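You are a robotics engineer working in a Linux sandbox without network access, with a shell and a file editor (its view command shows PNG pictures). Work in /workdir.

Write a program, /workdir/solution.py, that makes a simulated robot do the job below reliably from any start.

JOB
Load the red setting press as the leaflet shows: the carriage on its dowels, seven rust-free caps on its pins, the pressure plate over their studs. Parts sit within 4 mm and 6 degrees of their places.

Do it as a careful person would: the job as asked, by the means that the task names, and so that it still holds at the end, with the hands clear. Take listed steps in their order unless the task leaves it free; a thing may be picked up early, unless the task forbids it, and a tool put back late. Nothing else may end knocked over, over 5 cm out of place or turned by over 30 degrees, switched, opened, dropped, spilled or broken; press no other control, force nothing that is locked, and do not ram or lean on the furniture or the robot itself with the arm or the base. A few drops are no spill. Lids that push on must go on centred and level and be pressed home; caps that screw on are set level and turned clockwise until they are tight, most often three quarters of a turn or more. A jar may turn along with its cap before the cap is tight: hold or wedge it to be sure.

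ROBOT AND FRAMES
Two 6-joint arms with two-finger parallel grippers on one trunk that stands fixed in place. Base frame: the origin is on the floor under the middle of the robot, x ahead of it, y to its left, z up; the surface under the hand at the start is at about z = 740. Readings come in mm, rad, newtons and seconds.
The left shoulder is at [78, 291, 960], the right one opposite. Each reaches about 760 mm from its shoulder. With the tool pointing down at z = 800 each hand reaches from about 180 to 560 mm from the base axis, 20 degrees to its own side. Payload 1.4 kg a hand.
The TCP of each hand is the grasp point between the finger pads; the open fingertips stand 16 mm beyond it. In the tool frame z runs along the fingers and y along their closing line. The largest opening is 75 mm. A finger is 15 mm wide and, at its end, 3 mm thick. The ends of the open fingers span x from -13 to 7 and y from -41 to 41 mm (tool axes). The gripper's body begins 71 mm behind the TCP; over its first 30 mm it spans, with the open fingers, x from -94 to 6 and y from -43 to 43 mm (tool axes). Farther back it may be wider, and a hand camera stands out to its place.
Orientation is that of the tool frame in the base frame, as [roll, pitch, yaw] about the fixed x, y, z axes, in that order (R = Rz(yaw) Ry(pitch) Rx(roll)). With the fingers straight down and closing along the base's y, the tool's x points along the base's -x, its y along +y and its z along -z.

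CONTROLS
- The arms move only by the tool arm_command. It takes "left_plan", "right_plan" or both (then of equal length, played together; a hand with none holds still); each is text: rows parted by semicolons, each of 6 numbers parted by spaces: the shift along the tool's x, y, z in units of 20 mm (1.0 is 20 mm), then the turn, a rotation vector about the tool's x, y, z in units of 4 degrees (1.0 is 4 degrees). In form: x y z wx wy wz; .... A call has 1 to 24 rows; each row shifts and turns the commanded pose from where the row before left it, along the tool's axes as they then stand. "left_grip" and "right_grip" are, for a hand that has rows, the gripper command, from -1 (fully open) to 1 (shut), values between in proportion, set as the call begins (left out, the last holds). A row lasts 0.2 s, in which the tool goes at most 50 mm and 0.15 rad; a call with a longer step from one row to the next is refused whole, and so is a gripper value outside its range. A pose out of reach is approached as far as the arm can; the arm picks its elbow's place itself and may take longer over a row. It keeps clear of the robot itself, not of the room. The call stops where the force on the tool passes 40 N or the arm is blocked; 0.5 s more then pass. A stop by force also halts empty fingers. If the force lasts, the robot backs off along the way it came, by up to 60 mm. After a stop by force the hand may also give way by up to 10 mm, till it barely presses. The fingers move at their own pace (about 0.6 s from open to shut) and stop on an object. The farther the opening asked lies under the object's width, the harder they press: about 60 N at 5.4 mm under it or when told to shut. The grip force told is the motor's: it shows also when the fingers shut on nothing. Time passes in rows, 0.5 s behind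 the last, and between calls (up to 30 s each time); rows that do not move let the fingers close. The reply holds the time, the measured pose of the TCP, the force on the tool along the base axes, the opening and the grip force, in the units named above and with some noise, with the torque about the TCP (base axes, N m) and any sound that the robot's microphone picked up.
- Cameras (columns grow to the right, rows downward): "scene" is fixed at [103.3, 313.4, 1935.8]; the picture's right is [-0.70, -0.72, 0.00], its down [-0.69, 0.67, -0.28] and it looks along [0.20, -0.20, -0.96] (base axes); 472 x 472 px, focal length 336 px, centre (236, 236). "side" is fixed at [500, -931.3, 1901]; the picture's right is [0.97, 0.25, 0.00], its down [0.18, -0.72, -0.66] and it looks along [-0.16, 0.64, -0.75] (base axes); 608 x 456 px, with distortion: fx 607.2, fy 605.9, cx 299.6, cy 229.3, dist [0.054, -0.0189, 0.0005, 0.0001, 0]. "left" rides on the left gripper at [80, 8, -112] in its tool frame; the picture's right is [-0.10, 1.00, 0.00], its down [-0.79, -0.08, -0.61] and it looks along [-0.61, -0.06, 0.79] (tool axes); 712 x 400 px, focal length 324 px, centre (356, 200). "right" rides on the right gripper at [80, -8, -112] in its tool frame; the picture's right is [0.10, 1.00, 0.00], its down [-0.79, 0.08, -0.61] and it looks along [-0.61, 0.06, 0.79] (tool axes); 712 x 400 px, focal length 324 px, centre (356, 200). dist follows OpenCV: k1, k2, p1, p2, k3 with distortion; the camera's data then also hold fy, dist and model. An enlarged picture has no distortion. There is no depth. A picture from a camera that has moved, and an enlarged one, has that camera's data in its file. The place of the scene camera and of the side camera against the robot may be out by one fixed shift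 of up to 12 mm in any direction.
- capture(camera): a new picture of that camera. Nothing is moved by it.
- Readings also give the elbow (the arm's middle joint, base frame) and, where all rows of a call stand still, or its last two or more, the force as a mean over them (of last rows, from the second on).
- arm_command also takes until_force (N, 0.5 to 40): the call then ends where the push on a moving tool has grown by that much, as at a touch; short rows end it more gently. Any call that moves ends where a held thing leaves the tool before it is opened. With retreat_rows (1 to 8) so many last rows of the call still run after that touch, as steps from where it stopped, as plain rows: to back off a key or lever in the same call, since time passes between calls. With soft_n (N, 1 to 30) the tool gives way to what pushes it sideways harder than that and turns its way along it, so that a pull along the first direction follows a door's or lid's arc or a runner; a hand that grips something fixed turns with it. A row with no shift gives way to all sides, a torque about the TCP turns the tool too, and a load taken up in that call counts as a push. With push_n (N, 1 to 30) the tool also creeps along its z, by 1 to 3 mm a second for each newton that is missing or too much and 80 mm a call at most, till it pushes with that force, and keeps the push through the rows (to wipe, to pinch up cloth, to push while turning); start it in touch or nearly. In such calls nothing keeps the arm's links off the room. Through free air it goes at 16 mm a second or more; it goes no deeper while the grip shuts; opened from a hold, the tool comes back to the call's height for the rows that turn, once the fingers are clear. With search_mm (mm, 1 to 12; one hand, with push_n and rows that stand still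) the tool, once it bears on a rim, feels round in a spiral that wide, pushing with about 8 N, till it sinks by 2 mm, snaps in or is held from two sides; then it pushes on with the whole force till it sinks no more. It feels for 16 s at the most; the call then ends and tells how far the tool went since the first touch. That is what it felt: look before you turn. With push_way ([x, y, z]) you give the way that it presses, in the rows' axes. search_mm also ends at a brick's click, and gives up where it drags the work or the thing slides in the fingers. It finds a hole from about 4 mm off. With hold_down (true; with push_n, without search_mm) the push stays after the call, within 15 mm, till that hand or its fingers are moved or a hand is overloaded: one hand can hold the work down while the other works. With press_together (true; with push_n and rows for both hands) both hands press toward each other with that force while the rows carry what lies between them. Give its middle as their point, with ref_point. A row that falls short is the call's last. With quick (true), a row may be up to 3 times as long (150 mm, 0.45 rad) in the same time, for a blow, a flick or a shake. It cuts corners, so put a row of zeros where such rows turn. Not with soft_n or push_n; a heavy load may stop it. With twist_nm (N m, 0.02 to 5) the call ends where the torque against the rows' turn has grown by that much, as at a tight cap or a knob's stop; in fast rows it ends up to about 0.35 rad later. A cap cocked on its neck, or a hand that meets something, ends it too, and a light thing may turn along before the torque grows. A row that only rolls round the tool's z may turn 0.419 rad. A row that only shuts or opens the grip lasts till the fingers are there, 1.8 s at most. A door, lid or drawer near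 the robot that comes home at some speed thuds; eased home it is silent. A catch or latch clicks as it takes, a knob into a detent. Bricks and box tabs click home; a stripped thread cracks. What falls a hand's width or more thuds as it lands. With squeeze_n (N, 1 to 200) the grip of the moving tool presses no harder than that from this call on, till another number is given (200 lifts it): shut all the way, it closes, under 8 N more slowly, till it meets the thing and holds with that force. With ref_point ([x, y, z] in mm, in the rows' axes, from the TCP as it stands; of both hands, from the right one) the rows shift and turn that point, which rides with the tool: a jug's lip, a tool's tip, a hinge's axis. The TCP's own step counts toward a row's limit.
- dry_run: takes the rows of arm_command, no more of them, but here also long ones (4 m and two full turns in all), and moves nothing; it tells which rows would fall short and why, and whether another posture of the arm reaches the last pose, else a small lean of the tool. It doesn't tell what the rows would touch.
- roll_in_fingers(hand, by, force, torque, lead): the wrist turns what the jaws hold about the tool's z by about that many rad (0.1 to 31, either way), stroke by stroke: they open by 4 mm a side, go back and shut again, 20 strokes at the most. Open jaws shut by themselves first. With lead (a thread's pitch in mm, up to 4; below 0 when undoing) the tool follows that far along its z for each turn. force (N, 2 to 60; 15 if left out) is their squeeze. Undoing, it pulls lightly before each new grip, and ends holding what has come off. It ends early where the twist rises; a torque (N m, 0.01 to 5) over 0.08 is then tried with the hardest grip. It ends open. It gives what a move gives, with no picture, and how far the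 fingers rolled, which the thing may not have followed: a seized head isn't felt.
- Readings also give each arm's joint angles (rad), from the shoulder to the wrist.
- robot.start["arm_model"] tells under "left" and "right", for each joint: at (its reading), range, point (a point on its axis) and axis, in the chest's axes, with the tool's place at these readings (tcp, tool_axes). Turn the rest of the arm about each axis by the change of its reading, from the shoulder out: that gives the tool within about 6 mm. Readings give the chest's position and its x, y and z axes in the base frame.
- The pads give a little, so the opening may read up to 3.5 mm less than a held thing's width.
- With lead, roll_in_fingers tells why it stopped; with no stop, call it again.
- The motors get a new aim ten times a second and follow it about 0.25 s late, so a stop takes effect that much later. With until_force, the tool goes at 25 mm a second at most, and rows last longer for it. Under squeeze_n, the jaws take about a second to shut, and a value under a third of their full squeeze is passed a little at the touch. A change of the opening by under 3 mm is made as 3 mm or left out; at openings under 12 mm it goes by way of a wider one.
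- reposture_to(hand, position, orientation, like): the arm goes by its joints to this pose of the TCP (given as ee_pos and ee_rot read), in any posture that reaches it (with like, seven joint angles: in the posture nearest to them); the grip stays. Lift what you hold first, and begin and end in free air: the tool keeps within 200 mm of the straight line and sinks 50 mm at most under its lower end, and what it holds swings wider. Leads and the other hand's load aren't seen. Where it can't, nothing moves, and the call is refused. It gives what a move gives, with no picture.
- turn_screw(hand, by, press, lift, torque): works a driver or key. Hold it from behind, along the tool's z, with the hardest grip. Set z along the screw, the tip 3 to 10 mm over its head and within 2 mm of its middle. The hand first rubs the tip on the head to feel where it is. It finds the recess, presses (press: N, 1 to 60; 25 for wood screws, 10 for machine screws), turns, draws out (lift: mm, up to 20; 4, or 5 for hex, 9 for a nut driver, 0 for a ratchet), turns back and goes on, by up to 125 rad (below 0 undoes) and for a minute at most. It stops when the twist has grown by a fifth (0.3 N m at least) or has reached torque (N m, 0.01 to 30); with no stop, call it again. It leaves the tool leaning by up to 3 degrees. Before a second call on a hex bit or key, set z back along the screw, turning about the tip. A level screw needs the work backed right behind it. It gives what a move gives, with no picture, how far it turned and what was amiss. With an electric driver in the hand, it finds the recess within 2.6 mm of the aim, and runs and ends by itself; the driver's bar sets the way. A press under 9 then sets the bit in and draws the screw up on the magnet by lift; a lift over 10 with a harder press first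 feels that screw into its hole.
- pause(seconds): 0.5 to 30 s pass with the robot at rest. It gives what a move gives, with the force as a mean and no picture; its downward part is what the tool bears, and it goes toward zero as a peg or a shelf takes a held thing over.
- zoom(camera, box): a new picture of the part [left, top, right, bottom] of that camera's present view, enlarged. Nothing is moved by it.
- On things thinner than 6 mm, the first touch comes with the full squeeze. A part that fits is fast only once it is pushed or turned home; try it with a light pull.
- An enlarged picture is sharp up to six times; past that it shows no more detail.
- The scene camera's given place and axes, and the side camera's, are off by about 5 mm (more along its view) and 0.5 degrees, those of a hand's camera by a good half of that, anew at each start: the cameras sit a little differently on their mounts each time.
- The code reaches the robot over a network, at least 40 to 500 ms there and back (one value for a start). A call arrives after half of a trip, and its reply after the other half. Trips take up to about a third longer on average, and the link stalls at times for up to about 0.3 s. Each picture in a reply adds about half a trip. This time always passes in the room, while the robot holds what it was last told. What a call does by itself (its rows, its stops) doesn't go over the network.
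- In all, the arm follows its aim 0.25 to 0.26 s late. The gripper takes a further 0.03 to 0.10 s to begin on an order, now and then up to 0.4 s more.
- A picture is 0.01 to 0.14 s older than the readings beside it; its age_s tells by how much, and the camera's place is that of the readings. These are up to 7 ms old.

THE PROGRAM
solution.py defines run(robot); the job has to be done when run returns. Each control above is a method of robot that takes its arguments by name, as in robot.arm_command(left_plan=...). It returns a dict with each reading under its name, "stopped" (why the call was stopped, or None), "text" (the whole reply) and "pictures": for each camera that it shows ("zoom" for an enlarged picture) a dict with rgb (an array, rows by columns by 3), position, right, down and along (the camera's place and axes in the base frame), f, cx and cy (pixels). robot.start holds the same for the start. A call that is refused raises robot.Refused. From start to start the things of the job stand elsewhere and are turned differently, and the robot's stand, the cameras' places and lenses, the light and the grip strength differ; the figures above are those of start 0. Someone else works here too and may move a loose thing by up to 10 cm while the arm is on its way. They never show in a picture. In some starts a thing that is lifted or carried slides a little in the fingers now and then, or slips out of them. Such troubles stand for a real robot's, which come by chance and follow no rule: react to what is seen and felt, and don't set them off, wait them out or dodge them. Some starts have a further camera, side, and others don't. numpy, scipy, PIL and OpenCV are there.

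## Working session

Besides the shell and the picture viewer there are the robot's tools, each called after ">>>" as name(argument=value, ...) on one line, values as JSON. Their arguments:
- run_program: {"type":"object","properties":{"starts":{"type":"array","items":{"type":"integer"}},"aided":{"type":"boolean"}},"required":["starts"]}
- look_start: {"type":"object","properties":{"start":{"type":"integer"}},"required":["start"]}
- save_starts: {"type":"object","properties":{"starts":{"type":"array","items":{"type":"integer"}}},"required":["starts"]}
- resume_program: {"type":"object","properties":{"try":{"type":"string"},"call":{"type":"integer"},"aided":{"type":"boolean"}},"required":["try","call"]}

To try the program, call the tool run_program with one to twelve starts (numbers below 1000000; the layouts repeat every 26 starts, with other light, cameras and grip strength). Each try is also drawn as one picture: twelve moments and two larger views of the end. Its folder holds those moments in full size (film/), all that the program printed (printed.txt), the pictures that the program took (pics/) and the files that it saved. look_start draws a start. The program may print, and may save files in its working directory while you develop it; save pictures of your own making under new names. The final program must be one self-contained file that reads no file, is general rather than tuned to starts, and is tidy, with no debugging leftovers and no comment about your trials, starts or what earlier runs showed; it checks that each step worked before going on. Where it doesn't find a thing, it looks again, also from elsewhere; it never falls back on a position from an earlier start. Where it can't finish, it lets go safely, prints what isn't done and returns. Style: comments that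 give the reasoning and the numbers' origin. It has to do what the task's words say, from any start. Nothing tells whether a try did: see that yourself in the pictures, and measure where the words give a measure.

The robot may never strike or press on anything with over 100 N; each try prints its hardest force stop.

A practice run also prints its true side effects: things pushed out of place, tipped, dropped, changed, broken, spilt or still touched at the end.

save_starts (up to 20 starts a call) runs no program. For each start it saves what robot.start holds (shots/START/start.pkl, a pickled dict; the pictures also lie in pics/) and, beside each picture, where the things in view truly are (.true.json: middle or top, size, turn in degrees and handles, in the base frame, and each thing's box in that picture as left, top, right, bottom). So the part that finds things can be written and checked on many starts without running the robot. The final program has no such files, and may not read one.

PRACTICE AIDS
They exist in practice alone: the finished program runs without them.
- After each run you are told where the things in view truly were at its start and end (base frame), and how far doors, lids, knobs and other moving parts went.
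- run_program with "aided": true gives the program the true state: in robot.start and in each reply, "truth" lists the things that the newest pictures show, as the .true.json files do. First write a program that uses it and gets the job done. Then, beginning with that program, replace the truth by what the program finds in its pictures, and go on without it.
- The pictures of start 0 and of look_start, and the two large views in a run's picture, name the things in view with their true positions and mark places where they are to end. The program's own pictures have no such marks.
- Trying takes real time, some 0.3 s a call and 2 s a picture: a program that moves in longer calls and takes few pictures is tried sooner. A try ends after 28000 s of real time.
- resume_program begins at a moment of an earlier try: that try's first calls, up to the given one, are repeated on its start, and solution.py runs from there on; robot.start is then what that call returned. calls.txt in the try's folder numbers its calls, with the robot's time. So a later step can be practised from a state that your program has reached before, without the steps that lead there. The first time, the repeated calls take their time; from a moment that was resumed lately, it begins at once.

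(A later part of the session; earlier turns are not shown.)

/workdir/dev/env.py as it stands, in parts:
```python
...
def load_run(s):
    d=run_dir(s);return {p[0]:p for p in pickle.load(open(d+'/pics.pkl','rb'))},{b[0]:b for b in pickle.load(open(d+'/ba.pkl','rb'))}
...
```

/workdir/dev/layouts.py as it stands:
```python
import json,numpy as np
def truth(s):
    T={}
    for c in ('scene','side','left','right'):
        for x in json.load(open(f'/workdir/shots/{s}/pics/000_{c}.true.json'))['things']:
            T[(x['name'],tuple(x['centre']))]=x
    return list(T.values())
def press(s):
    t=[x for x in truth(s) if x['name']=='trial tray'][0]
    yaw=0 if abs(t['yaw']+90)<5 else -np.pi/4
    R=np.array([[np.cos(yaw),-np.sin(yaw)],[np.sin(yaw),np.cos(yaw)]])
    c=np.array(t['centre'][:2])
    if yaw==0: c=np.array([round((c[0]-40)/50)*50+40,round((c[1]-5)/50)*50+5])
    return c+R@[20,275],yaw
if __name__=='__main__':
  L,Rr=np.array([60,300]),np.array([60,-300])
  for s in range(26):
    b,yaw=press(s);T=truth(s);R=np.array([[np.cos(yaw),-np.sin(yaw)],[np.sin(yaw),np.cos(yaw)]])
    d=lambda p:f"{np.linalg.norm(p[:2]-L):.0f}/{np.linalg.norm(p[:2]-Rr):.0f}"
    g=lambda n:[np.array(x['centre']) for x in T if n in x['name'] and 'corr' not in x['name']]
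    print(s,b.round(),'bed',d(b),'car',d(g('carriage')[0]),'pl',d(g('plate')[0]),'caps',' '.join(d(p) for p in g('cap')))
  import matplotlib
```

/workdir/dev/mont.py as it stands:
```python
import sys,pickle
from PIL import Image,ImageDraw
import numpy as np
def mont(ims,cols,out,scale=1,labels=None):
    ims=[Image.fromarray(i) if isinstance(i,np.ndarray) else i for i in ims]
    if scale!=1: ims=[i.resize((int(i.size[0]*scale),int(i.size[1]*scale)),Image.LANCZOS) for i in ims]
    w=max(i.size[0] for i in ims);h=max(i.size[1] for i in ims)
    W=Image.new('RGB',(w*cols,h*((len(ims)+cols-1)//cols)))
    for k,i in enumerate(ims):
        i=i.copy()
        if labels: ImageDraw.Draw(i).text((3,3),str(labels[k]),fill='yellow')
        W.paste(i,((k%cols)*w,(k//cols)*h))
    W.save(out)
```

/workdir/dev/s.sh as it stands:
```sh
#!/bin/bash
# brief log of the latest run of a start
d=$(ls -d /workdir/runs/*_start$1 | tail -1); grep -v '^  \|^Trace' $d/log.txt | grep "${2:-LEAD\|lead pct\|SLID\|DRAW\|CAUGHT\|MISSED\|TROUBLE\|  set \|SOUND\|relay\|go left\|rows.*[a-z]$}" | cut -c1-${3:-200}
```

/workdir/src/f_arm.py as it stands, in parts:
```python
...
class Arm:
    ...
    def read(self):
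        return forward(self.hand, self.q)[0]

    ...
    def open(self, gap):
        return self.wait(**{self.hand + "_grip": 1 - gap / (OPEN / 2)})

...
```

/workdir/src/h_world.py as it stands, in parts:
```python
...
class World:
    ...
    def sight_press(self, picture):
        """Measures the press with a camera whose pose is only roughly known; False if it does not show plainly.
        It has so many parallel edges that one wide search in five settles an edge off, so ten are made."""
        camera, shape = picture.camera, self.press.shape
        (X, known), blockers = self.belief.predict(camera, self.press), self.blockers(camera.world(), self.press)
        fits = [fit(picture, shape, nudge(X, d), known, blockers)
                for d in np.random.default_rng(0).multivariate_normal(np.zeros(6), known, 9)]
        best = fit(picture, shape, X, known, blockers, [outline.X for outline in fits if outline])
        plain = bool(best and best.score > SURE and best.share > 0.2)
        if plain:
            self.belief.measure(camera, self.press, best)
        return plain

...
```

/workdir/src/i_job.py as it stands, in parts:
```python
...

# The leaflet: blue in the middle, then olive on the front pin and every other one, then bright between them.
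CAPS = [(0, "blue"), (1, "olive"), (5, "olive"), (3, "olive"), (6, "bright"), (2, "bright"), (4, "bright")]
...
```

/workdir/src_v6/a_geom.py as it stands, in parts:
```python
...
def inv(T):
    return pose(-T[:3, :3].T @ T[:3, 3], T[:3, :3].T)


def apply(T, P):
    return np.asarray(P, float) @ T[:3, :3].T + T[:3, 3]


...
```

```bash
cd /workdir; cp -r src src_v7; for s in 385 381 397 404 408 410 416 419; do echo == $s; dev/s.sh $s "TROUBLE\|DRAW\|CAUGHT\|MISSED\|SOUND\|DOUBT\|sight\|lead pct" 150 | tail -14; done; ls shots/0 shots/0/pics | head -30
```

```text
== 385
[25] sight True [0.63, 0.88, 0.43, 0.89, 0.89, 0.89, 0.64, 0.6, 0.61, 0.89] 0.6
[27] sight True [0.88, 0.88, 0.88, 0.88, 0.88, 0.88, 0.88, 0.88, 0.88, 0.88] 0.54
[73] CAUGHT
[73] TROUBLE the cap has slipped out
[288] lead pct [ 2.4  5.7  9.8 13.7]
== 381
[43] sight True [0.9, 0.55, 0.9, 0.9, 0.9, 0.9, 0.9, 0.9, 0.46, 0.9] 0.57
[46] sight True [0.9, 0.91, 0.9, 0.9, 0.91, 0.91, 0.9, 0.91, 0.91, 0.91] 0.38
[64]   pic40 left carri14:0.84/0.7/0 press12:0.92/0.3/5 plate15:0.90/0.1/0 olive16:0.92/0.9/1 brigh17:0.84/0.4/0 brigh21:0.88/0.4/0 | no: cap:0.35/1.0
[90] sight True [0.89, 0.89, 0.89, 0.89, 0.89, 0.89, 0.56, 0.88, 0.89, 0.89] 0.58
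[93] sight True [0.89, 0.89, 0.89, 0.89, 0.89, 0.89, 0.89, 0.89, 0.89, 0.89] 0.59
[429] DRAW plate15
[488] lead pct [ 3.   5.7 13.6 14.2]
== 397
[39] sight True [0.88, 0.88, 0.25, 0.88, 0.88, 0.88, 0.88, 0.76, 0.88, 0.88] 0.58
[42] sight True [0.91, 0.91, 0.91, 0.91, 0.91, 0.91, 0.91, 0.91, 0.91, 0.91] 0.52
[384] lead pct [ 2.7  5.9 10.8 13.8]
== 404
[26] sight True [0.92, 0.93, 0.65, 0.65, 0.93, 0.93, 0.93, 0.93, 0.71, 0.93] 0.55
[28] sight True [0.9, 0.9, 0.9, 0.9, 0.9, 0.9, 0.9, 0.9, 0.9, 0.9] 0.5
[42] TROUBLE the hand was stopped (stopped in row 5 (left hand): the held thing left the tool; the commanded pose is now the measured one)
[61] TROUBLE the carriage cannot be set down there as it is held
[117] sight True [0.86, 0.86, 0.86, 0.86, 0.86, 0.86, 0.86, 0.86, 0.86, 0.86] 0.46
[119] sight True [0.84, 0.84, 0.84, 0.84, 0.84, 0.84, 0.84, 0.84, 0.84, 0.84] 0.38
[442] lead pct [ 2.8  6.7 13.9 15.8]
== 408
[43] sight True [0.85, 0.85, 0.85, 0.85, 0.85, 0.85, 0.85, 0.85, 0.71, 0.85] 0.54
[45] sight True [0.79, 0.79, 0.79, 0.79, 0.79, 0.79, 0.8, 0.8, 0.79, 0.79] 0.57
[83] sight True [0.95, 0.95, 0.72, 0.95, 0.95, 0.95, 0.95, 0.95, 0.95, 0.95] 0.49
[85] sight True [0.94, 0.94, 0.94, 0.94, 0.94, 0.94, 0.94, 0.94, 0.94, 0.94] 0.39
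[263] TROUBLE the hand was stopped (stopped in row 6 (left hand): the held thing left the tool; the commanded pose is now the measured one)
[391] lead pct [ 2.4  5.4 12.  17.3]
== 410
[24] sight True [0.87, 0.87, 0.87, 0.87, 0.87, 0.87, 0.87, 0.87, 0.54, 0.87] 0.62
[26] sight True [0.83, 0.83, 0.83, 0.85, 0.83, 0.85, 0.83, 0.83, 0.85, 0.85] 0.53
[64] sight True [0.85, 0.85, 0.85, 0.85, 0.85, 0.85, 0.85, 0.85, 0.85, 0.85] 0.61
[67] sight True [0.91, 0.91, 0.91, 0.91, 0.9, 0.91, 0.91, 0.91, 0.91, 0.91] 0.36
[302] TROUBLE the hand was stopped (stopped in row 7 (left hand): the held thing left the tool; the commanded pose is now the measured one)
[325] TROUBLE the hand was stopped (stopped in row 9 (right hand): the held thing left the tool; the commanded pose is now the measured one)
[353] TROUBLE the cap does not show in the fingers
[377] TROUBLE the hand was stopped (stopped in row 5 (left hand): the held thing left the tool; the commanded pose is now the measured one)
[560] lead pct [ 3.   5.7 12.  14.1]
== 416
[50] sight True [0.87, 0.55, 0.87, 0.87, 0.87, 0.87, 0.87, 0.87, 0.56, 0.87] 0.64
[53] sight True [0.89, 0.89, 0.89, 0.89, 0.89, 0.89, 0.89, 0.89, 0.89, 0.89] 0.59
[105] sight True [0.88, 0.88, 0.55, 0.88, 0.88, 0.88, 0.88, 0.88, 0.88, 0.88] 0.62
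[107] sight True [0.89, 0.89, 0.89, 0.89, 0.89, 0.89, 0.89, 0.89, 0.89, 0.89] 0.47
[443] lead pct [ 2.9  6.   9.6 11.1]
== 419
[39] sight True [0.88, 0.88, 0.7, 0.88, 0.88, 0.88, 0.88, 0.88, 0.88, 0.88] 0.73
[41] sight True [0.89, 0.88, 0.85, 0.89, 0.87, 0.88, 0.9, 0.85, 0.88, 0.88] 0.53
[82] sight True [0.85, 0.85, 0.45, 0.85, 0.85, 0.85, 0.85, 0.85, 0.85, 0.85] 0.67
[84] sight True [0.88, 0.89, 0.88, 0.88, 0.89, 0.89, 0.88, 0.88, 0.89, 0.89] 0.48
[414] lead pct [ 2.8  7.  14.6 19.7]
shots/0:
pics
start.pkl

shots/0/pics:
000_left.json
000_left.png
000_left.true.json
000_right.json
000_right.png
000_right.true.json
000_scene.json
000_scene.png
000_scene.true.json
000_side.json
000_side.png
000_side.true.json
```

View /workdir/runs/033_start419/film.png

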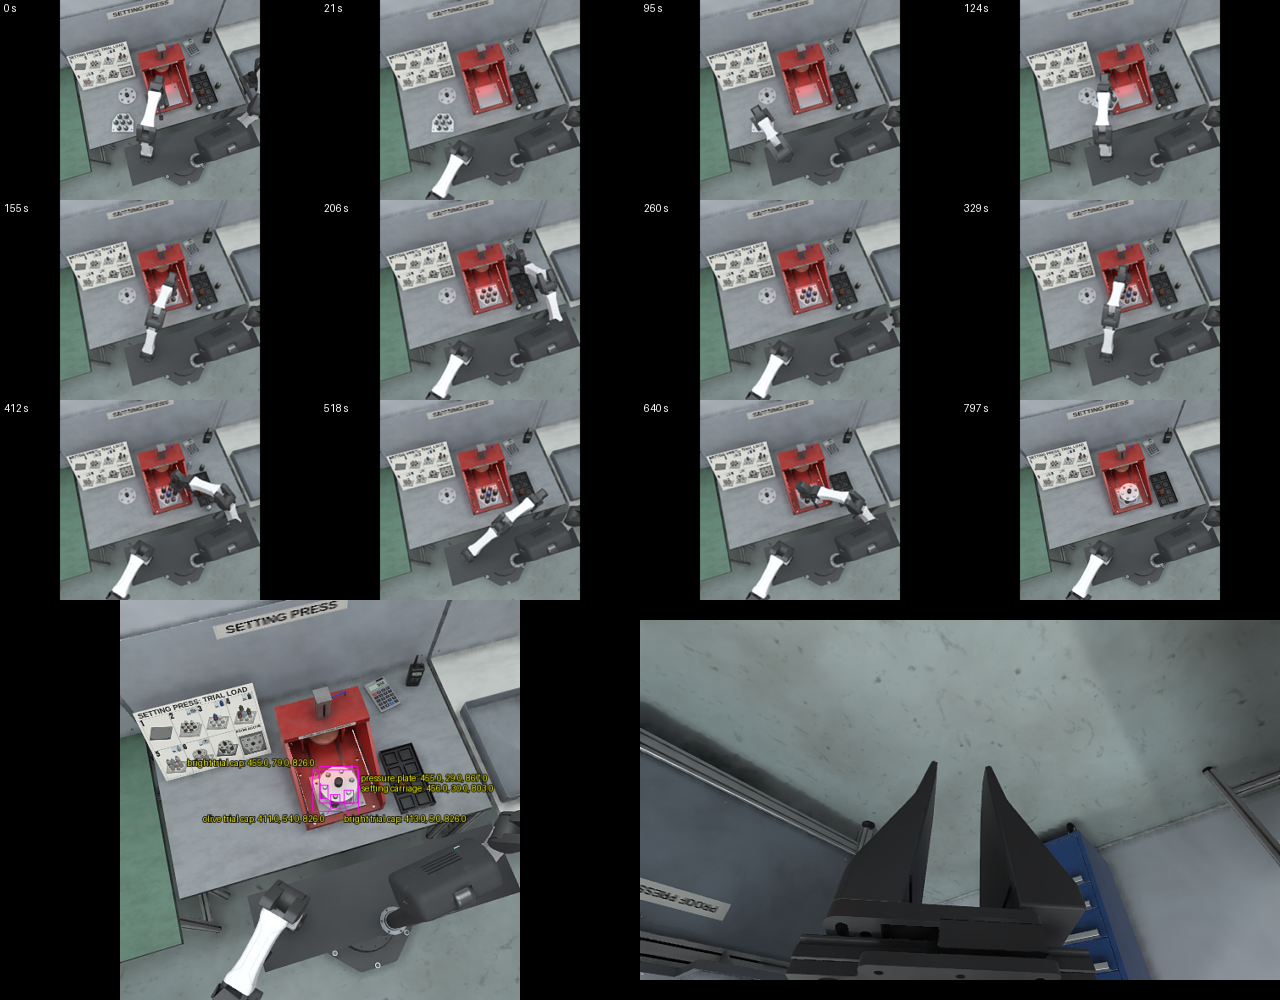

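```bash
cd /workdir; cat > /tmp/lf.py <<'EOF'
exec(open('/workdir/dev/env.py').read())
ims=[];names=[]
for run in ['033_start385','033_start381','033_start404','033_start408','033_start416','033_start419','032_start370','032_start389']:
    P,B=load_run(run);best=None
    for n,b in B.items():
        pr=[T for k,T in b[6] if k=='press']
        if not pr: continue
        g=np.array([[215+115*s,y,320*s] for y in np.linspace(200,615,9) for s in np.linspace(0.05,.95,7)])
        Q=apply(inv(b[3])@pr[0],g);u=b[2]+b[1]*Q[:,:2]/np.maximum(Q[:,2:],1);size=2*b[2]
        if P[n][1]=='fixed': size=np.array(cv2.imdecode(P[n][2],0).shape[::-1])
        ok=(Q[:,2]>50)&(u>0).all(1)&(u<size).all(1)
        if P[n][1]!='fixed': ok&=(u[:,1]<170)|(abs(u[:,0]-356)>230)
        if ok.sum()<30: continue
        area=cv2.contourArea(cv2.convexHull(u[ok].astype(np.float32)))*(ok.mean())**3
        if best is None or area>best[0]: best=(area,n,inv(b[3])@pr[0],b)
    if not best: continue
    _,n,X,b=best;im=cv2.imdecode(P[n][2],1)[...,::-1]
    yy,ss=np.meshgrid(np.linspace(635,180,700),np.linspace(1.05,-0.05,470));Q=apply(X,np.stack([215+115*ss,yy,320*ss],-1))
    u=(b[2]+b[1]*Q[...,:2]/Q[...,2:]-.5).astype(np.float32)
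    ims.append(cv2.remap(np.ascontiguousarray(im),u,None,cv2.INTER_CUBIC));names.append(run[-3:]+P[n][1])
mont(ims[:6],2,'/tmp/a.png',1,names[:6])
EOF
python3 /tmp/lf.py
```

```text
(no output)
```

View /tmp/a.png

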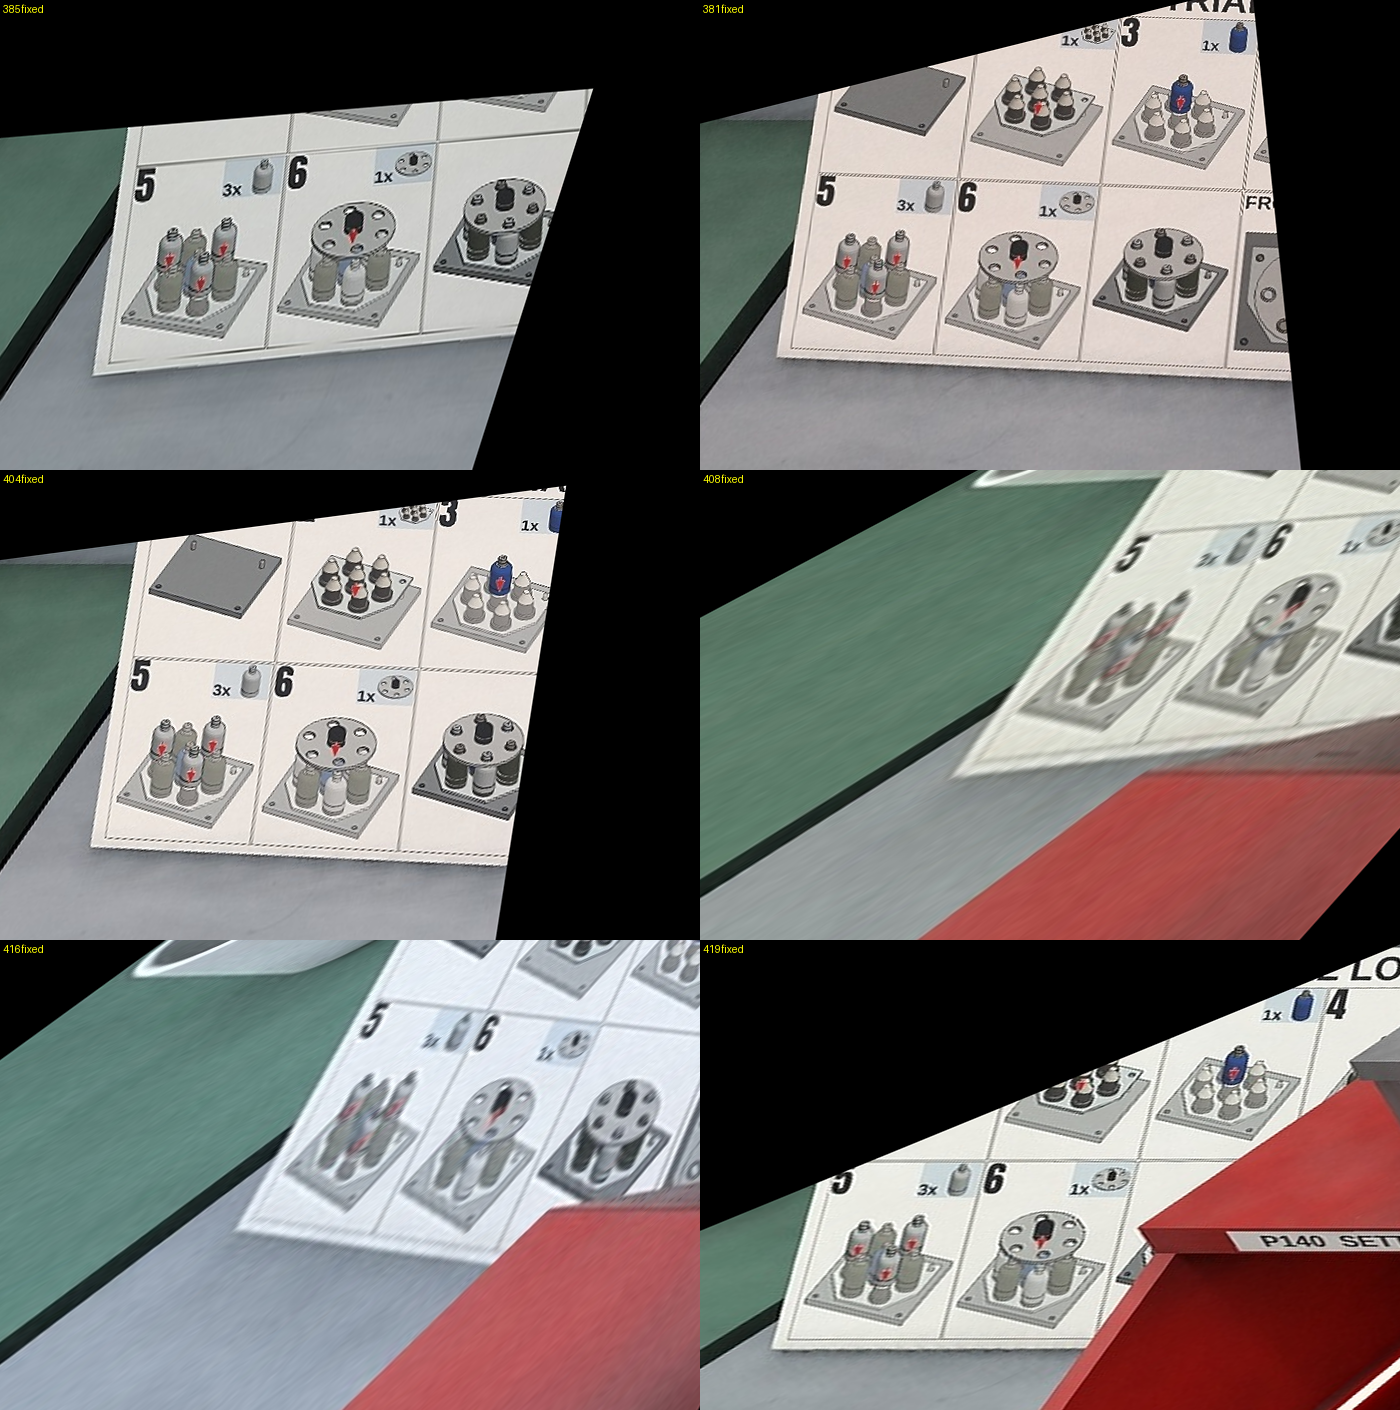

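```bash
cd /workdir; cat > /tmp/e.py <<'EOF'
def rep(f,a,b):
    s=open(f).read(); assert s.count(a)==1,(f,a,s.count(a)); open(f,'w').write(s.replace(a,b))
F,H,J='src/f_arm.py','src/h_world.py','src/i_job.py'
rep(H,"It has so many parallel edges that one wide search in five settles an edge off, so ten are made.","Its many parallel edges can catch a wide search one edge off, so the best of ten scattered ones is taken.")
rep(J,"then olive on the front pin and every other one,","then olive on the front left pin and every other one,")
EOF
python3 /tmp/e.py; dev/build.sh dev/x_debug.py; awk 'length>120' src/*.py
```

```text
2030 solution.py
```

>>> run_program(starts=[443,444,446,447,450,451,452,453,454,455,457,458], aided=true)

```text
start 443: the program ran to its end; ended at 960 s after 459 calls; force stops 0; side effects: none; picture: runs/034_start443/film.png
truly, at the start (base frame, mm): setting carriage middle [405.0, 390.0, 769.0], turned 173.0 degrees; blue datum cap middle [556.0, -56.0, 779.0], turned -82.0 degrees; olive trial cap middle [329.0, 139.0, 779.0], turned 137.0 degrees; bright trial cap middle [335.0, -176.0, 779.0], turned -123.0 degrees; olive trial cap middle [443.0, -56.0, 779.0], turned 88.0 degrees; bright trial cap middle [499.0, -302.0, 779.0], turned -165.0 degrees; olive trial cap middle [662.0, -90.0, 779.0], turned -110.0 degrees; bright trial cap middle [323.0, 4.0, 779.0], turned 57.0 degrees; pressure plate middle [588.0, 446.0, 758.0], turned -77.0 degrees; laundry crate middle [500.0, -595.0, 775.0], turned -90.0 degrees; corroded trial cap middle [459.0, -114.0, 785.0], turned -90.0 degrees; trial tray middle [490.0, -146.0, 755.0], turned -90.0 degrees
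truly, at the end (base frame, mm): setting carriage middle [505.0, 130.0, 803.0], turned -90.0 degrees; blue datum cap middle [505.0, 129.0, 826.0], turned -123.0 degrees; olive trial cap middle [548.0, 156.0, 826.0], turned -144.0 degrees; bright trial cap middle [462.0, 105.0, 826.0], turned 102.0 degrees; olive trial cap middle [504.0, 80.0, 826.0], turned 64.0 degrees; bright trial cap middle [504.0, 180.0, 826.0], turned -49.0 degrees; olive trial cap middle [461.0, 154.0, 826.0], turned -83.0 degrees; bright trial cap middle [547.0, 104.0, 826.0], turned 141.0 degrees; pressure plate middle [504.0, 129.0, 867.0], turned -90.0 degrees
The press is loaded.
MB 337 real 1372 cpu 191

start 444: the program ran to its end; ended at 819 s after 397 calls; force stops 0; side effects: none; picture: runs/034_start444/film.png
truly, at the start (base frame, mm): setting carriage middle [304.0, 259.0, 769.0], turned -157.0 degrees; blue datum cap middle [501.0, -191.0, 779.0], turned -64.0 degrees; olive trial cap middle [261.0, -117.0, 779.0], turned -140.0 degrees; bright trial cap middle [605.0, -293.0, 779.0], turned -49.0 degrees; olive trial cap middle [216.0, -215.0, 779.0], turned -179.0 degrees; bright trial cap middle [253.0, -454.0, 779.0], turned 112.0 degrees; olive trial cap middle [457.0, -416.0, 779.0], turned 162.0 degrees; bright trial cap middle [348.0, -192.0, 779.0], turned -25.0 degrees; pressure plate middle [540.0, 307.0, 758.0], turned 125.0 degrees; corroded trial cap middle [359.0, -263.0, 785.0], turned -90.0 degrees; trial tray middle [390.0, -295.0, 755.0], turned -90.0 degrees; laundry crate middle [400.0, -745.0, 775.0], turned -90.0 degrees
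truly, at the end (base frame, mm): setting carriage middle [405.0, -20.0, 803.0], turned -90.0 degrees; olive trial cap middle [449.0, 5.0, 826.0], turned -99.0 degrees; bright trial cap middle [448.0, -45.0, 826.0], turned -8.0 degrees; olive trial cap middle [361.0, 4.0, 826.0], turned -68.0 degrees; bright trial cap middle [406.0, 29.0, 826.0], turned 104.0 degrees; olive trial cap middle [405.0, -72.0, 826.0], turned -112.0 degrees; bright trial cap middle [362.0, -45.0, 826.0], turned -132.0 degrees; pressure plate middle [404.0, -21.0, 867.0], turned 90.0 degrees
The press is loaded.
MB 364 real 1221 cpu 156

start 446: the program ran to its end; ended at 700 s after 347 calls; force stops 0; side effects: none; picture: runs/034_start446/film.png
truly, at the start (base frame, mm): setting carriage middle [383.0, 650.0, 769.0], turned 109.0 degrees; blue datum cap middle [410.0, -29.0, 785.0], turned -132.0 degrees; olive trial cap middle [289.0, 129.0, 779.0], turned -91.0 degrees; bright trial cap middle [294.0, 185.0, 779.0], turned 2.0 degrees; olive trial cap middle [659.0, 64.0, 779.0], turned -117.0 degrees; bright trial cap middle [314.0, -125.0, 779.0], turned 177.0 degrees; olive trial cap middle [631.0, -55.0, 779.0], turned 33.0 degrees; bright trial cap middle [427.0, -158.0, 779.0], turned -114.0 degrees; pressure plate middle [571.0, 607.0, 758.0], turned -90.0 degrees; laundry crate middle [450.0, -445.0, 775.0], turned -90.0 degrees; corroded trial cap middle [408.0, 36.0, 785.0], turned -90.0 degrees; trial tray middle [440.0, 5.0, 755.0], turned -90.0 degrees
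truly, at the end (base frame, mm): setting carriage middle [455.0, 280.0, 803.0], turned -90.0 degrees; blue datum cap middle [454.0, 280.0, 826.0], turned -113.0 degrees; olive trial cap middle [498.0, 305.0, 826.0], turned 29.0 degrees; bright trial cap middle [454.0, 330.0, 826.0], turned -58.0 degrees; olive trial cap middle [410.0, 305.0, 826.0], turned -177.0 degrees; bright trial cap middle [498.0, 255.0, 826.0], turned -134.0 degrees; olive trial cap middle [454.0, 231.0, 826.0], turned -7.0 degrees; bright trial cap middle [411.0, 254.0, 826.0], turned -125.0 degrees; pressure plate middle [455.0, 281.0, 867.0], turned -90.0 degrees
The press is loaded.
MB 350 real 1064 cpu 133

start 447: the program ran to its end; ended at 603 s after 340 calls; force stops 0; side effects: none; picture: runs/034_start447/film.png
truly, at the start (base frame, mm): setting carriage middle [296.0, 558.0, 769.0], turned -11.0 degrees; blue datum cap middle [478.0, 151.0, 779.0], turned 124.0 degrees; olive trial cap middle [279.0, 419.0, 779.0], turned -164.0 degrees; bright trial cap middle [235.0, 211.0, 779.0], turned 28.0 degrees; olive trial cap middle [636.0, 117.0, 779.0], turned 53.0 degrees; bright trial cap middle [505.0, -67.0, 779.0], turned -14.0 degrees; olive trial cap middle [369.0, -111.0, 779.0], turned -159.0 degrees; bright trial cap middle [602.0, 45.0, 779.0], turned -177.0 degrees; pressure plate middle [481.0, 669.0, 758.0], turned -15.0 degrees; laundry crate middle [400.0, -395.0, 775.0], turned -90.0 degrees; corroded trial cap middle [358.0, 87.0, 785.0], turned -90.0 degrees; trial tray middle [390.0, 55.0, 755.0], turned -90.0 degrees
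truly, at the end (base frame, mm): setting carriage middle [405.0, 330.0, 803.0], turned -90.0 degrees; olive trial cap middle [404.0, 280.0, 826.0], turned -124.0 degrees; bright trial cap middle [362.0, 305.0, 826.0], turned -42.0 degrees; olive trial cap middle [362.0, 355.0, 826.0], turned -7.0 degrees; bright trial cap middle [448.0, 304.0, 826.0], turned 76.0 degrees; olive trial cap middle [447.0, 355.0, 826.0], turned -118.0 degrees; bright trial cap middle [406.0, 378.0, 826.0], turned -88.0 degrees; pressure plate middle [405.0, 329.0, 867.0], turned -90.0 degrees
The press is loaded.
MB 346 real 1092 cpu 145

start 450: the program ran to its end; ended at 759 s after 378 calls; force stops 0; side effects: none; picture: runs/034_start450/film.png
truly, at the start (base frame, mm): setting carriage middle [361.0, 502.0, 769.0], turned -67.0 degrees; blue datum cap middle [646.0, -207.0, 779.0], turned 55.0 degrees; olive trial cap middle [332.0, -261.0, 779.0], turned 131.0 degrees; bright trial cap middle [535.0, -294.0, 779.0], turned 144.0 degrees; olive trial cap middle [329.0, 146.0, 779.0], turned -51.0 degrees; bright trial cap middle [291.0, -41.0, 779.0], turned 111.0 degrees; olive trial cap middle [284.0, 24.0, 779.0], turned 7.0 degrees; bright trial cap middle [279.0, -153.0, 779.0], turned -134.0 degrees; pressure plate middle [578.0, 381.0, 758.0], turned -111.0 degrees; corroded trial cap middle [408.0, -113.0, 785.0], turned -90.0 degrees; trial tray middle [440.0, -145.0, 755.0], turned -90.0 degrees
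truly, at the end (base frame, mm): setting carriage middle [455.0, 130.0, 803.0], turned -90.0 degrees; olive trial cap middle [412.0, 154.0, 826.0], turned -114.0 degrees; bright trial cap middle [413.0, 104.0, 826.0], turned -162.0 degrees; olive trial cap middle [455.0, 81.0, 826.0], turned 29.0 degrees; bright trial cap middle [498.0, 105.0, 826.0], turned 163.0 degrees; olive trial cap middle [498.0, 155.0, 826.0], turned 97.0 degrees; bright trial cap middle [455.0, 179.0, 826.0], turned -84.0 degrees; pressure plate middle [455.0, 129.0, 867.0], turned -150.0 degrees
The press is loaded.
MB 368 real 1261 cpu 181

start 451: the program ran to its end; ended at 872 s after 469 calls; force stops 0; side effects: none; picture: runs/034_start451/film.png
truly, at the start (base frame, mm): setting carriage middle [325.0, 250.0, 769.0], turned -20.0 degrees; blue datum cap middle [416.0, -196.0, 779.0], turned -113.0 degrees; olive trial cap middle [295.0, 118.0, 779.0], turned -133.0 degrees; bright trial cap middle [385.0, -421.0, 779.0], turned -132.0 degrees; olive trial cap middle [653.0, -282.0, 779.0], turned -14.0 degrees; bright trial cap middle [678.0, -361.0, 779.0], turned 96.0 degrees; olive trial cap middle [294.0, -160.0, 779.0], turned -179.0 degrees; bright trial cap middle [547.0, -195.0, 779.0], turned 118.0 degrees; pressure plate middle [536.0, 228.0, 758.0], turned -47.0 degrees; corroded trial cap middle [409.0, -263.0, 785.0], turned -90.0 degrees; trial tray middle [440.0, -295.0, 755.0], turned -90.0 degrees; laundry crate middle [450.0, -745.0, 775.0], turned -90.0 degrees
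truly, at the end (base frame, mm): setting carriage middle [455.0, -20.0, 803.0], turned -90.0 degrees; blue datum cap middle [455.0, -20.0, 826.0], turned -156.0 degrees; olive trial cap middle [498.0, 4.0, 826.0], turned -164.0 degrees; bright trial cap middle [499.0, -46.0, 826.0], turned -149.0 degrees; olive trial cap middle [412.0, 4.0, 826.0], turned 5.0 degrees; bright trial cap middle [456.0, 29.0, 826.0], turned 115.0 degrees; olive trial cap middle [454.0, -69.0, 826.0], turned -150.0 degrees; bright trial cap middle [412.0, -45.0, 826.0], turned 23.0 degrees; pressure plate middle [455.0, -20.0, 867.0], turned -90.0 degrees
The press is loaded.
MB 359 real 1362 cpu 190

start 452: the program ran to its end; ended at 1156 s after 454 calls; force stops 0; side effects: sp cap5 is still touched; picture: runs/034_start452/film.png
truly, at the start (base frame, mm): setting carriage middle [319.0, 540.0, 769.0], turned -82.0 degrees; blue datum cap middle [235.0, 68.0, 779.0], turned -113.0 degrees; olive trial cap middle [387.0, 54.0, 779.0], turned 170.0 degrees; bright trial cap middle [265.0, 213.0, 779.0], turned 108.0 degrees; olive trial cap middle [484.0, -208.0, 779.0], turned -93.0 degrees; bright trial cap middle [406.0, -170.0, 779.0], turned -37.0 degrees; olive trial cap middle [328.0, -193.0, 779.0], turned 66.0 degrees; bright trial cap middle [551.0, 58.0, 779.0], turned 75.0 degrees; pressure plate middle [500.0, 530.0, 758.0], turned 92.0 degrees; corroded trial cap middle [359.0, -13.0, 785.0], turned -90.0 degrees; trial tray middle [390.0, -45.0, 755.0], turned -90.0 degrees
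truly, at the end (base frame, mm): setting carriage middle [405.0, 230.0, 803.0], turned -90.0 degrees; blue datum cap middle [407.0, 230.0, 826.0], turned 106.0 degrees; olive trial cap middle [405.0, 179.0, 826.0], turned 130.0 degrees; bright trial cap middle [265.0, 213.0, 779.0], turned 108.0 degrees; olive trial cap middle [448.0, 256.0, 826.0], turned 6.0 degrees; bright trial cap middle [406.0, -170.0, 779.0], turned -37.0 degrees; olive trial cap middle [238.0, -266.0, 871.0], turned 173.0 degrees; bright trial cap middle [551.0, 58.0, 779.0], turned 75.0 degrees; pressure plate middle [500.0, 530.0, 758.0], turned 92.0 degrees; corroded trial cap middle [359.0, -10.0, 785.0], turned -91.0 degrees; trial tray middle [390.0, -39.0, 755.0], turned -92.0 degrees; laundry crate middle [400.0, -495.0, 775.0], turned -90.0 degrees
Stopped: there is no free way. Not in place: the olive cap of pin 3, the bright cap of pin 6, the bright cap of pin 2, the bright cap of pin 4, the pressure plate.
The right hand is not parked: there is no free way.
MB 378 real 1966 cpu 577

start 453: the program ran to its end; ended at 919 s after 426 calls; force stops 0; side effects: none; picture: runs/034_start453/film.png
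truly, at the start (base frame, mm): setting carriage middle [382.0, 331.0, 769.0], turned -96.0 degrees; blue datum cap middle [468.0, -210.0, 779.0], turned -134.0 degrees; olive trial cap middle [656.0, -301.0, 779.0], turned 141.0 degrees; bright trial cap middle [375.0, -436.0, 779.0], turned 113.0 degrees; olive trial cap middle [266.0, -205.0, 779.0], turned 14.0 degrees; bright trial cap middle [259.0, -53.0, 779.0], turned 99.0 degrees; olive trial cap middle [260.0, -140.0, 779.0], turned -154.0 degrees; bright trial cap middle [604.0, -202.0, 779.0], turned -96.0 degrees; pressure plate middle [568.0, 326.0, 758.0], turned 91.0 degrees; corroded trial cap middle [403.0, -267.0, 785.0], turned -90.0 degrees; trial tray middle [434.0, -298.0, 755.0], turned -90.0 degrees; laundry crate middle [450.0, -745.0, 775.0], turned -90.0 degrees
truly, at the end (base frame, mm): setting carriage middle [456.0, -20.0, 803.0], turned -90.0 degrees; olive trial cap middle [411.0, 4.0, 826.0], turned 146.0 degrees; bright trial cap middle [499.0, -46.0, 826.0], turned -137.0 degrees; olive trial cap middle [454.0, -70.0, 826.0], turned 44.0 degrees; bright trial cap middle [456.0, 30.0, 826.0], turned 159.0 degrees; olive trial cap middle [498.0, 6.0, 826.0], turned -114.0 degrees; bright trial cap middle [411.0, -45.0, 826.0], turned -176.0 degrees; pressure plate middle [455.0, -20.0, 867.0], turned 30.0 degrees
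The press is loaded.
MB 400 real 1418 cpu 235

start 454: the program ran to its end; ended at 826 s after 419 calls; force stops 0; side effects: none; picture: runs/034_start454/film.png
truly, at the start (base frame, mm): setting carriage middle [414.0, 392.0, 769.0], turned -4.0 degrees; blue datum cap middle [585.0, -325.0, 779.0], turned -69.0 degrees; olive trial cap middle [345.0, -55.0, 779.0], turned 41.0 degrees; bright trial cap middle [522.0, -351.0, 779.0], turned -89.0 degrees; olive trial cap middle [467.0, -230.0, 785.0], turned -89.0 degrees; bright trial cap middle [517.0, -89.0, 779.0], turned 112.0 degrees; olive trial cap middle [394.0, -315.0, 779.0], turned -118.0 degrees; bright trial cap middle [713.0, -121.0, 779.0], turned -109.0 degrees; pressure plate middle [610.0, 357.0, 758.0], turned -74.0 degrees; laundry crate middle [500.0, -645.0, 775.0], turned -90.0 degrees; corroded trial cap middle [466.0, -167.0, 785.0], turned -89.0 degrees; trial tray middle [498.0, -198.0, 755.0], turned -89.0 degrees
truly, at the end (base frame, mm): setting carriage middle [505.0, 80.0, 803.0], turned -90.0 degrees; blue datum cap middle [504.0, 80.0, 826.0], turned -48.0 degrees; olive trial cap middle [548.0, 104.0, 826.0], turned 92.0 degrees; bright trial cap middle [548.0, 54.0, 826.0], turned -98.0 degrees; olive trial cap middle [504.0, 31.0, 826.0], turned -108.0 degrees; bright trial cap middle [504.0, 130.0, 826.0], turned 62.0 degrees; olive trial cap middle [461.0, 105.0, 826.0], turned -7.0 degrees; bright trial cap middle [461.0, 55.0, 826.0], turned -121.0 degrees; pressure plate middle [504.0, 79.0, 867.0], turned -91.0 degrees
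The press is loaded.
MB 351 real 1255 cpu 167

start 455: the program ran to its end; ended at 817 s after 386 calls; force stops 0; side effects: none; picture: runs/034_start455/film.png
truly, at the start (base frame, mm): setting carriage middle [373.0, 337.0, 769.0], turned -93.0 degrees; blue datum cap middle [679.0, -230.0, 779.0], turned -2.0 degrees; olive trial cap middle [271.0, -262.0, 779.0], turned -114.0 degrees; bright trial cap middle [481.0, -418.0, 779.0], turned -89.0 degrees; olive trial cap middle [635.0, -422.0, 779.0], turned 130.0 degrees; bright trial cap middle [452.0, -192.0, 779.0], turned -84.0 degrees; olive trial cap middle [292.0, -185.0, 779.0], turned -5.0 degrees; bright trial cap middle [331.0, -25.0, 779.0], turned 134.0 degrees; pressure plate middle [560.0, 284.0, 758.0], turned 123.0 degrees; corroded trial cap middle [409.0, -263.0, 785.0], turned -90.0 degrees; trial tray middle [440.0, -295.0, 755.0], turned -90.0 degrees; laundry crate middle [450.0, -745.0, 775.0], turned -90.0 degrees
truly, at the end (base frame, mm): setting carriage middle [456.0, -19.0, 803.0], turned -90.0 degrees; blue datum cap middle [455.0, -19.0, 826.0], turned -3.0 degrees; olive trial cap middle [413.0, 7.0, 826.0], turned -106.0 degrees; bright trial cap middle [498.0, -44.0, 826.0], turned -40.0 degrees; olive trial cap middle [454.0, -70.0, 826.0], turned 159.0 degrees; bright trial cap middle [414.0, -45.0, 826.0], turned -175.0 degrees; olive trial cap middle [498.0, 7.0, 826.0], turned 28.0 degrees; bright trial cap middle [455.0, 31.0, 826.0], turned 145.0 degrees; pressure plate middle [456.0, -19.0, 867.0], turned 90.0 degrees
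The press is loaded.
MB 333 real 1176 cpu 151

start 457: the program ran to its end; ended at 710 s after 365 calls; force stops 0; side effects: none; picture: runs/034_start457/film.png
truly, at the start (base frame, mm): setting carriage middle [346.0, 330.0, 769.0], turned -56.0 degrees; blue datum cap middle [297.0, -133.0, 779.0], turned 19.0 degrees; olive trial cap middle [270.0, -300.0, 779.0], turned -152.0 degrees; bright trial cap middle [688.0, -249.0, 779.0], turned 173.0 degrees; olive trial cap middle [296.0, 59.0, 779.0], turned 105.0 degrees; bright trial cap middle [277.0, -43.0, 779.0], turned -169.0 degrees; olive trial cap middle [652.0, -322.0, 779.0], turned -167.0 degrees; bright trial cap middle [529.0, -357.0, 779.0], turned 153.0 degrees; pressure plate middle [554.0, 332.0, 758.0], turned 159.0 degrees; corroded trial cap middle [408.0, -213.0, 785.0], turned -90.0 degrees; trial tray middle [440.0, -245.0, 755.0], turned -90.0 degrees; laundry crate middle [450.0, -695.0, 775.0], turned -90.0 degrees
truly, at the end (base frame, mm): setting carriage middle [455.0, 30.0, 803.0], turned -90.0 degrees; blue datum cap middle [454.0, 30.0, 826.0], turned 60.0 degrees; olive trial cap middle [411.0, 55.0, 826.0], turned -12.0 degrees; bright trial cap middle [411.0, 4.0, 826.0], turned 171.0 degrees; olive trial cap middle [498.0, 56.0, 826.0], turned -175.0 degrees; bright trial cap middle [498.0, 5.0, 826.0], turned -101.0 degrees; olive trial cap middle [454.0, -21.0, 826.0], turned -147.0 degrees; bright trial cap middle [454.0, 79.0, 826.0], turned 173.0 degrees; pressure plate middle [454.0, 29.0, 867.0], turned 90.0 degrees
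The press is loaded.
MB 388 real 1196 cpu 164

start 458: the program ran to its end; ended at 849 s after 437 calls; force stops 0; side effects: none; picture: runs/034_start458/film.png
truly, at the start (base frame, mm): setting carriage middle [409.0, 284.0, 769.0], turned 121.0 degrees; blue datum cap middle [717.0, -200.0, 779.0], turned 13.0 degrees; olive trial cap middle [353.0, -4.0, 779.0], turned 59.0 degrees; bright trial cap middle [396.0, -276.0, 785.0], turned -90.0 degrees; olive trial cap middle [634.0, -152.0, 779.0], turned 133.0 degrees; bright trial cap middle [377.0, -103.0, 779.0], turned 154.0 degrees; olive trial cap middle [443.0, -407.0, 779.0], turned 23.0 degrees; bright trial cap middle [479.0, -347.0, 779.0], turned -176.0 degrees; pressure plate middle [616.0, 296.0, 758.0], turned 2.0 degrees; corroded trial cap middle [459.0, -213.0, 785.0], turned -90.0 degrees; trial tray middle [490.0, -245.0, 755.0], turned -90.0 degrees; laundry crate middle [500.0, -695.0, 775.0], turned -90.0 degrees
truly, at the end (base frame, mm): setting carriage middle [505.0, 30.0, 803.0], turned -90.0 degrees; olive trial cap middle [547.0, 55.0, 826.0], turned 120.0 degrees; bright trial cap middle [462.0, 4.0, 826.0], turned 11.0 degrees; olive trial cap middle [460.0, 54.0, 826.0], turned 84.0 degrees; bright trial cap middle [548.0, 5.0, 826.0], turned 134.0 degrees; olive trial cap middle [505.0, -20.0, 826.0], turned 24.0 degrees; bright trial cap middle [505.0, 79.0, 826.0], turned 175.0 degrees; pressure plate middle [504.0, 28.0, 867.0], turned -30.0 degrees
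The press is loaded.
MB 352 real 1288 cpu 176
```

```bash
cd /workdir; grep -v "^\[[0-9]*\]   pic\|LEAD" runs/034_start452/log.txt | cut -c1-190 | sed -n '/take olive/,$p' | grep -v "rows 5\|inspected" | tail -62 | head -48; for s in 443 444 446 447 450 451 453 454 455 457 458; do echo "== $s $(dev/s.sh $s "TROUBLE\|CAUGHT\|DOUBT" 60 | tr '\n' ';')"; done
```

```text
[131] plan olive23 [-150.8 -425.    18.2] yaw -71.5 lean 90.0 cost 36.4 left SIDE1 tilt 18 head -71 relay [-76.2 277.7] lean 90
[134] plan olive19 [  80.3 -442.2   -0. ] yaw 0.2 lean 0.1 cost 2.0 left  tilt 50 head -50 direct
[134] take olive19
[144]   SLID olive19 [ 1.6 -0.2  1.4] [ 0.  -0.2 -0. ] gap 13.7
[144] set_down olive19
[148]   SLID olive19 [ 0.7  0.2 -1.8] [ 0.1 -0.7 -0.1] gap 13.7
[167]     go left [ 0.4  0.8 -0.7] [-0.1  0.   0.2] F [-0.3 -0.2 -1.9]
[180]   set [-0.5  1.8 -0.6] yaw 99.8 lean 0.5 tilt 49 head 50
[183] plan olive22 [ -17.9 -177.6   -0. ] yaw 0.4 lean 0.0 cost 1.2 right  tilt 45 head 90 direct
[183] plan olive23 [-150.8 -425.    18.2] yaw -71.5 lean 90.0 cost 36.3 right SIDE1 tilt 0 head -72 relay [ 149.7 -414.3] lean 90
[188] sight True [0.9, 0.9, 0.53, 0.9, 0.9, 0.89, 0.9, 0.9, 0.9, 0.9] 0.59
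[191] sight True [0.9, 0.65, 0.66, 0.65, 0.9, 0.87, 0.61, 0.92, 0.62, 0.92] 0.42
[194] plan olive22 [ -17.3 -177.4    0.3] yaw -0.4 lean 0.0 cost 1.2 right  tilt 45 head 90 direct
[194] take olive22
[208]   SLID olive22 [-1.5  0.3  0.2] [-0.1 -0.2  0.1] gap 14.0
[208] set_down olive22
[242]   set [ 0.4 -0.4 -0.3] yaw -39.9 lean 0.6 tilt 45 head 50
[244] plan olive23 [-150.9 -425.1   18.2] yaw -71.5 lean 90.0 cost 34.0 right SIDE1 tilt 6 head -70 relay [  -6.5 -506.8] lean 90
[247] plan olive23 [-149.9 -426.    18.2] yaw -72.6 lean 90.1 cost 34.0 right SIDE1 tilt 6 head -70 relay [  -6.5 -506.8] lean 90
[247] take olive23
[262]   SLID olive23 [ 1.2 -0.  -1.1] [-0.  -0.3 -0.3] gap 36.3
[262] set_down olive23
[288]   set [-0.  -1.1 -0.7] yaw -9.8 lean 0.3 tilt 5 head -60
[288] plan olive23 [  -5.2 -506.9   18.4] yaw 28.1 lean 90.2 cost 5.0 right  tilt -20 head 120 direct
[291]   found brigh24 0.90 [ 144.2 -169.9   -0. ] yaw -0.9 lean 0.0
[291] plan olive23 [  -4.3 -507.1   18.1] yaw 27.9 lean 90.2 cost 5.0 right  tilt -20 head 120 direct
[291] take olive23
[303]     right rows 9 {} F [-0.3  0.1 -1.9] gap 0.0 stopped in row 9 (right hand): the held thing left the tool; the commanded pose is now the measured one
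[303]     go left [ 2.1 -0.9  1.8] [-0.5 -0.2 -0.1] F [-0.3  0.1 -1.9]
[303] TROUBLE the hand was stopped (stopped in row 9 (right hand): the held thing left the tool; the commanded pose is now the measured one)
[306]   found olive25 0.88 [ -24.5 -397.8   13.9] yaw 82.5 lean 88.4
[306] plan olive25 [ -24.5 -397.8   13.9] yaw 82.5 lean 88.4 cost 21.4 left SIDE1 tilt 34 head -40 relay [-162.  435.] lean 0
[313] plan olive25 [ -25.8 -402.2   17.9] yaw -140.0 lean 89.2 cost 17.6 right SIDE1 tilt 41 head -40 relay [-162. -495.] lean 0
[316] take olive25
[329] set_down olive25
[351]     go left [ 2.8  4.8 -6.4] [ 1.6 -1.2 -0.5] F [ 1.8 -0.1 -0.2]
[362]     go left [ 3.2  4.7 -6.2] [ 1.6 -1.2 -0.7] F [0.7 1.  0.3]
[362] CAUGHT
[384]     go left [ 1.   3.9 -5.7] [ 1.4 -0.8 -0.6] F [1.8 0.7 3.6]
[395]     go left [ 1.1  4.  -5.7] [ 1.6 -1.1 -0.7] F [0.7 1.7 3.4]
[406]     go left [ 0.8  3.9 -6. ] [ 1.6 -1.2 -0.5] F [-1.  -0.2  2.7]
[417]     go left [ 1.4  3.3 -5.4] [ 1.6 -1.  -0.6] F [-0.9 -1.2  2.3]
[417] CAUGHT
[438]     go left [ 1.4  4.1 -5.5] [ 1.4 -1.  -0.6] F [ 0.1 -0.3  2.8]
[438] CAUGHT
[440] TROUBLE the cap does not go onto its seat
[441] TROUBLE there is no free way
[442] TROUBLE there is no free way
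== 443 [178] TROUBLE the hand was stopped (stopped in row 5 (right ;[314] TROUBLE the hand was stopped (stopped in row 6 (left h;
== 444 [148] CAUGHT;
== 446 
== 447 
== 450 [53] TROUBLE the carriage is not where it was;
== 451 [47] TROUBLE the carriage is not where it was;[131] CAUGHT;
== 453 [388] TROUBLE the plate is not where it was;
== 454 
== 455 
== 457 
== 458 
```

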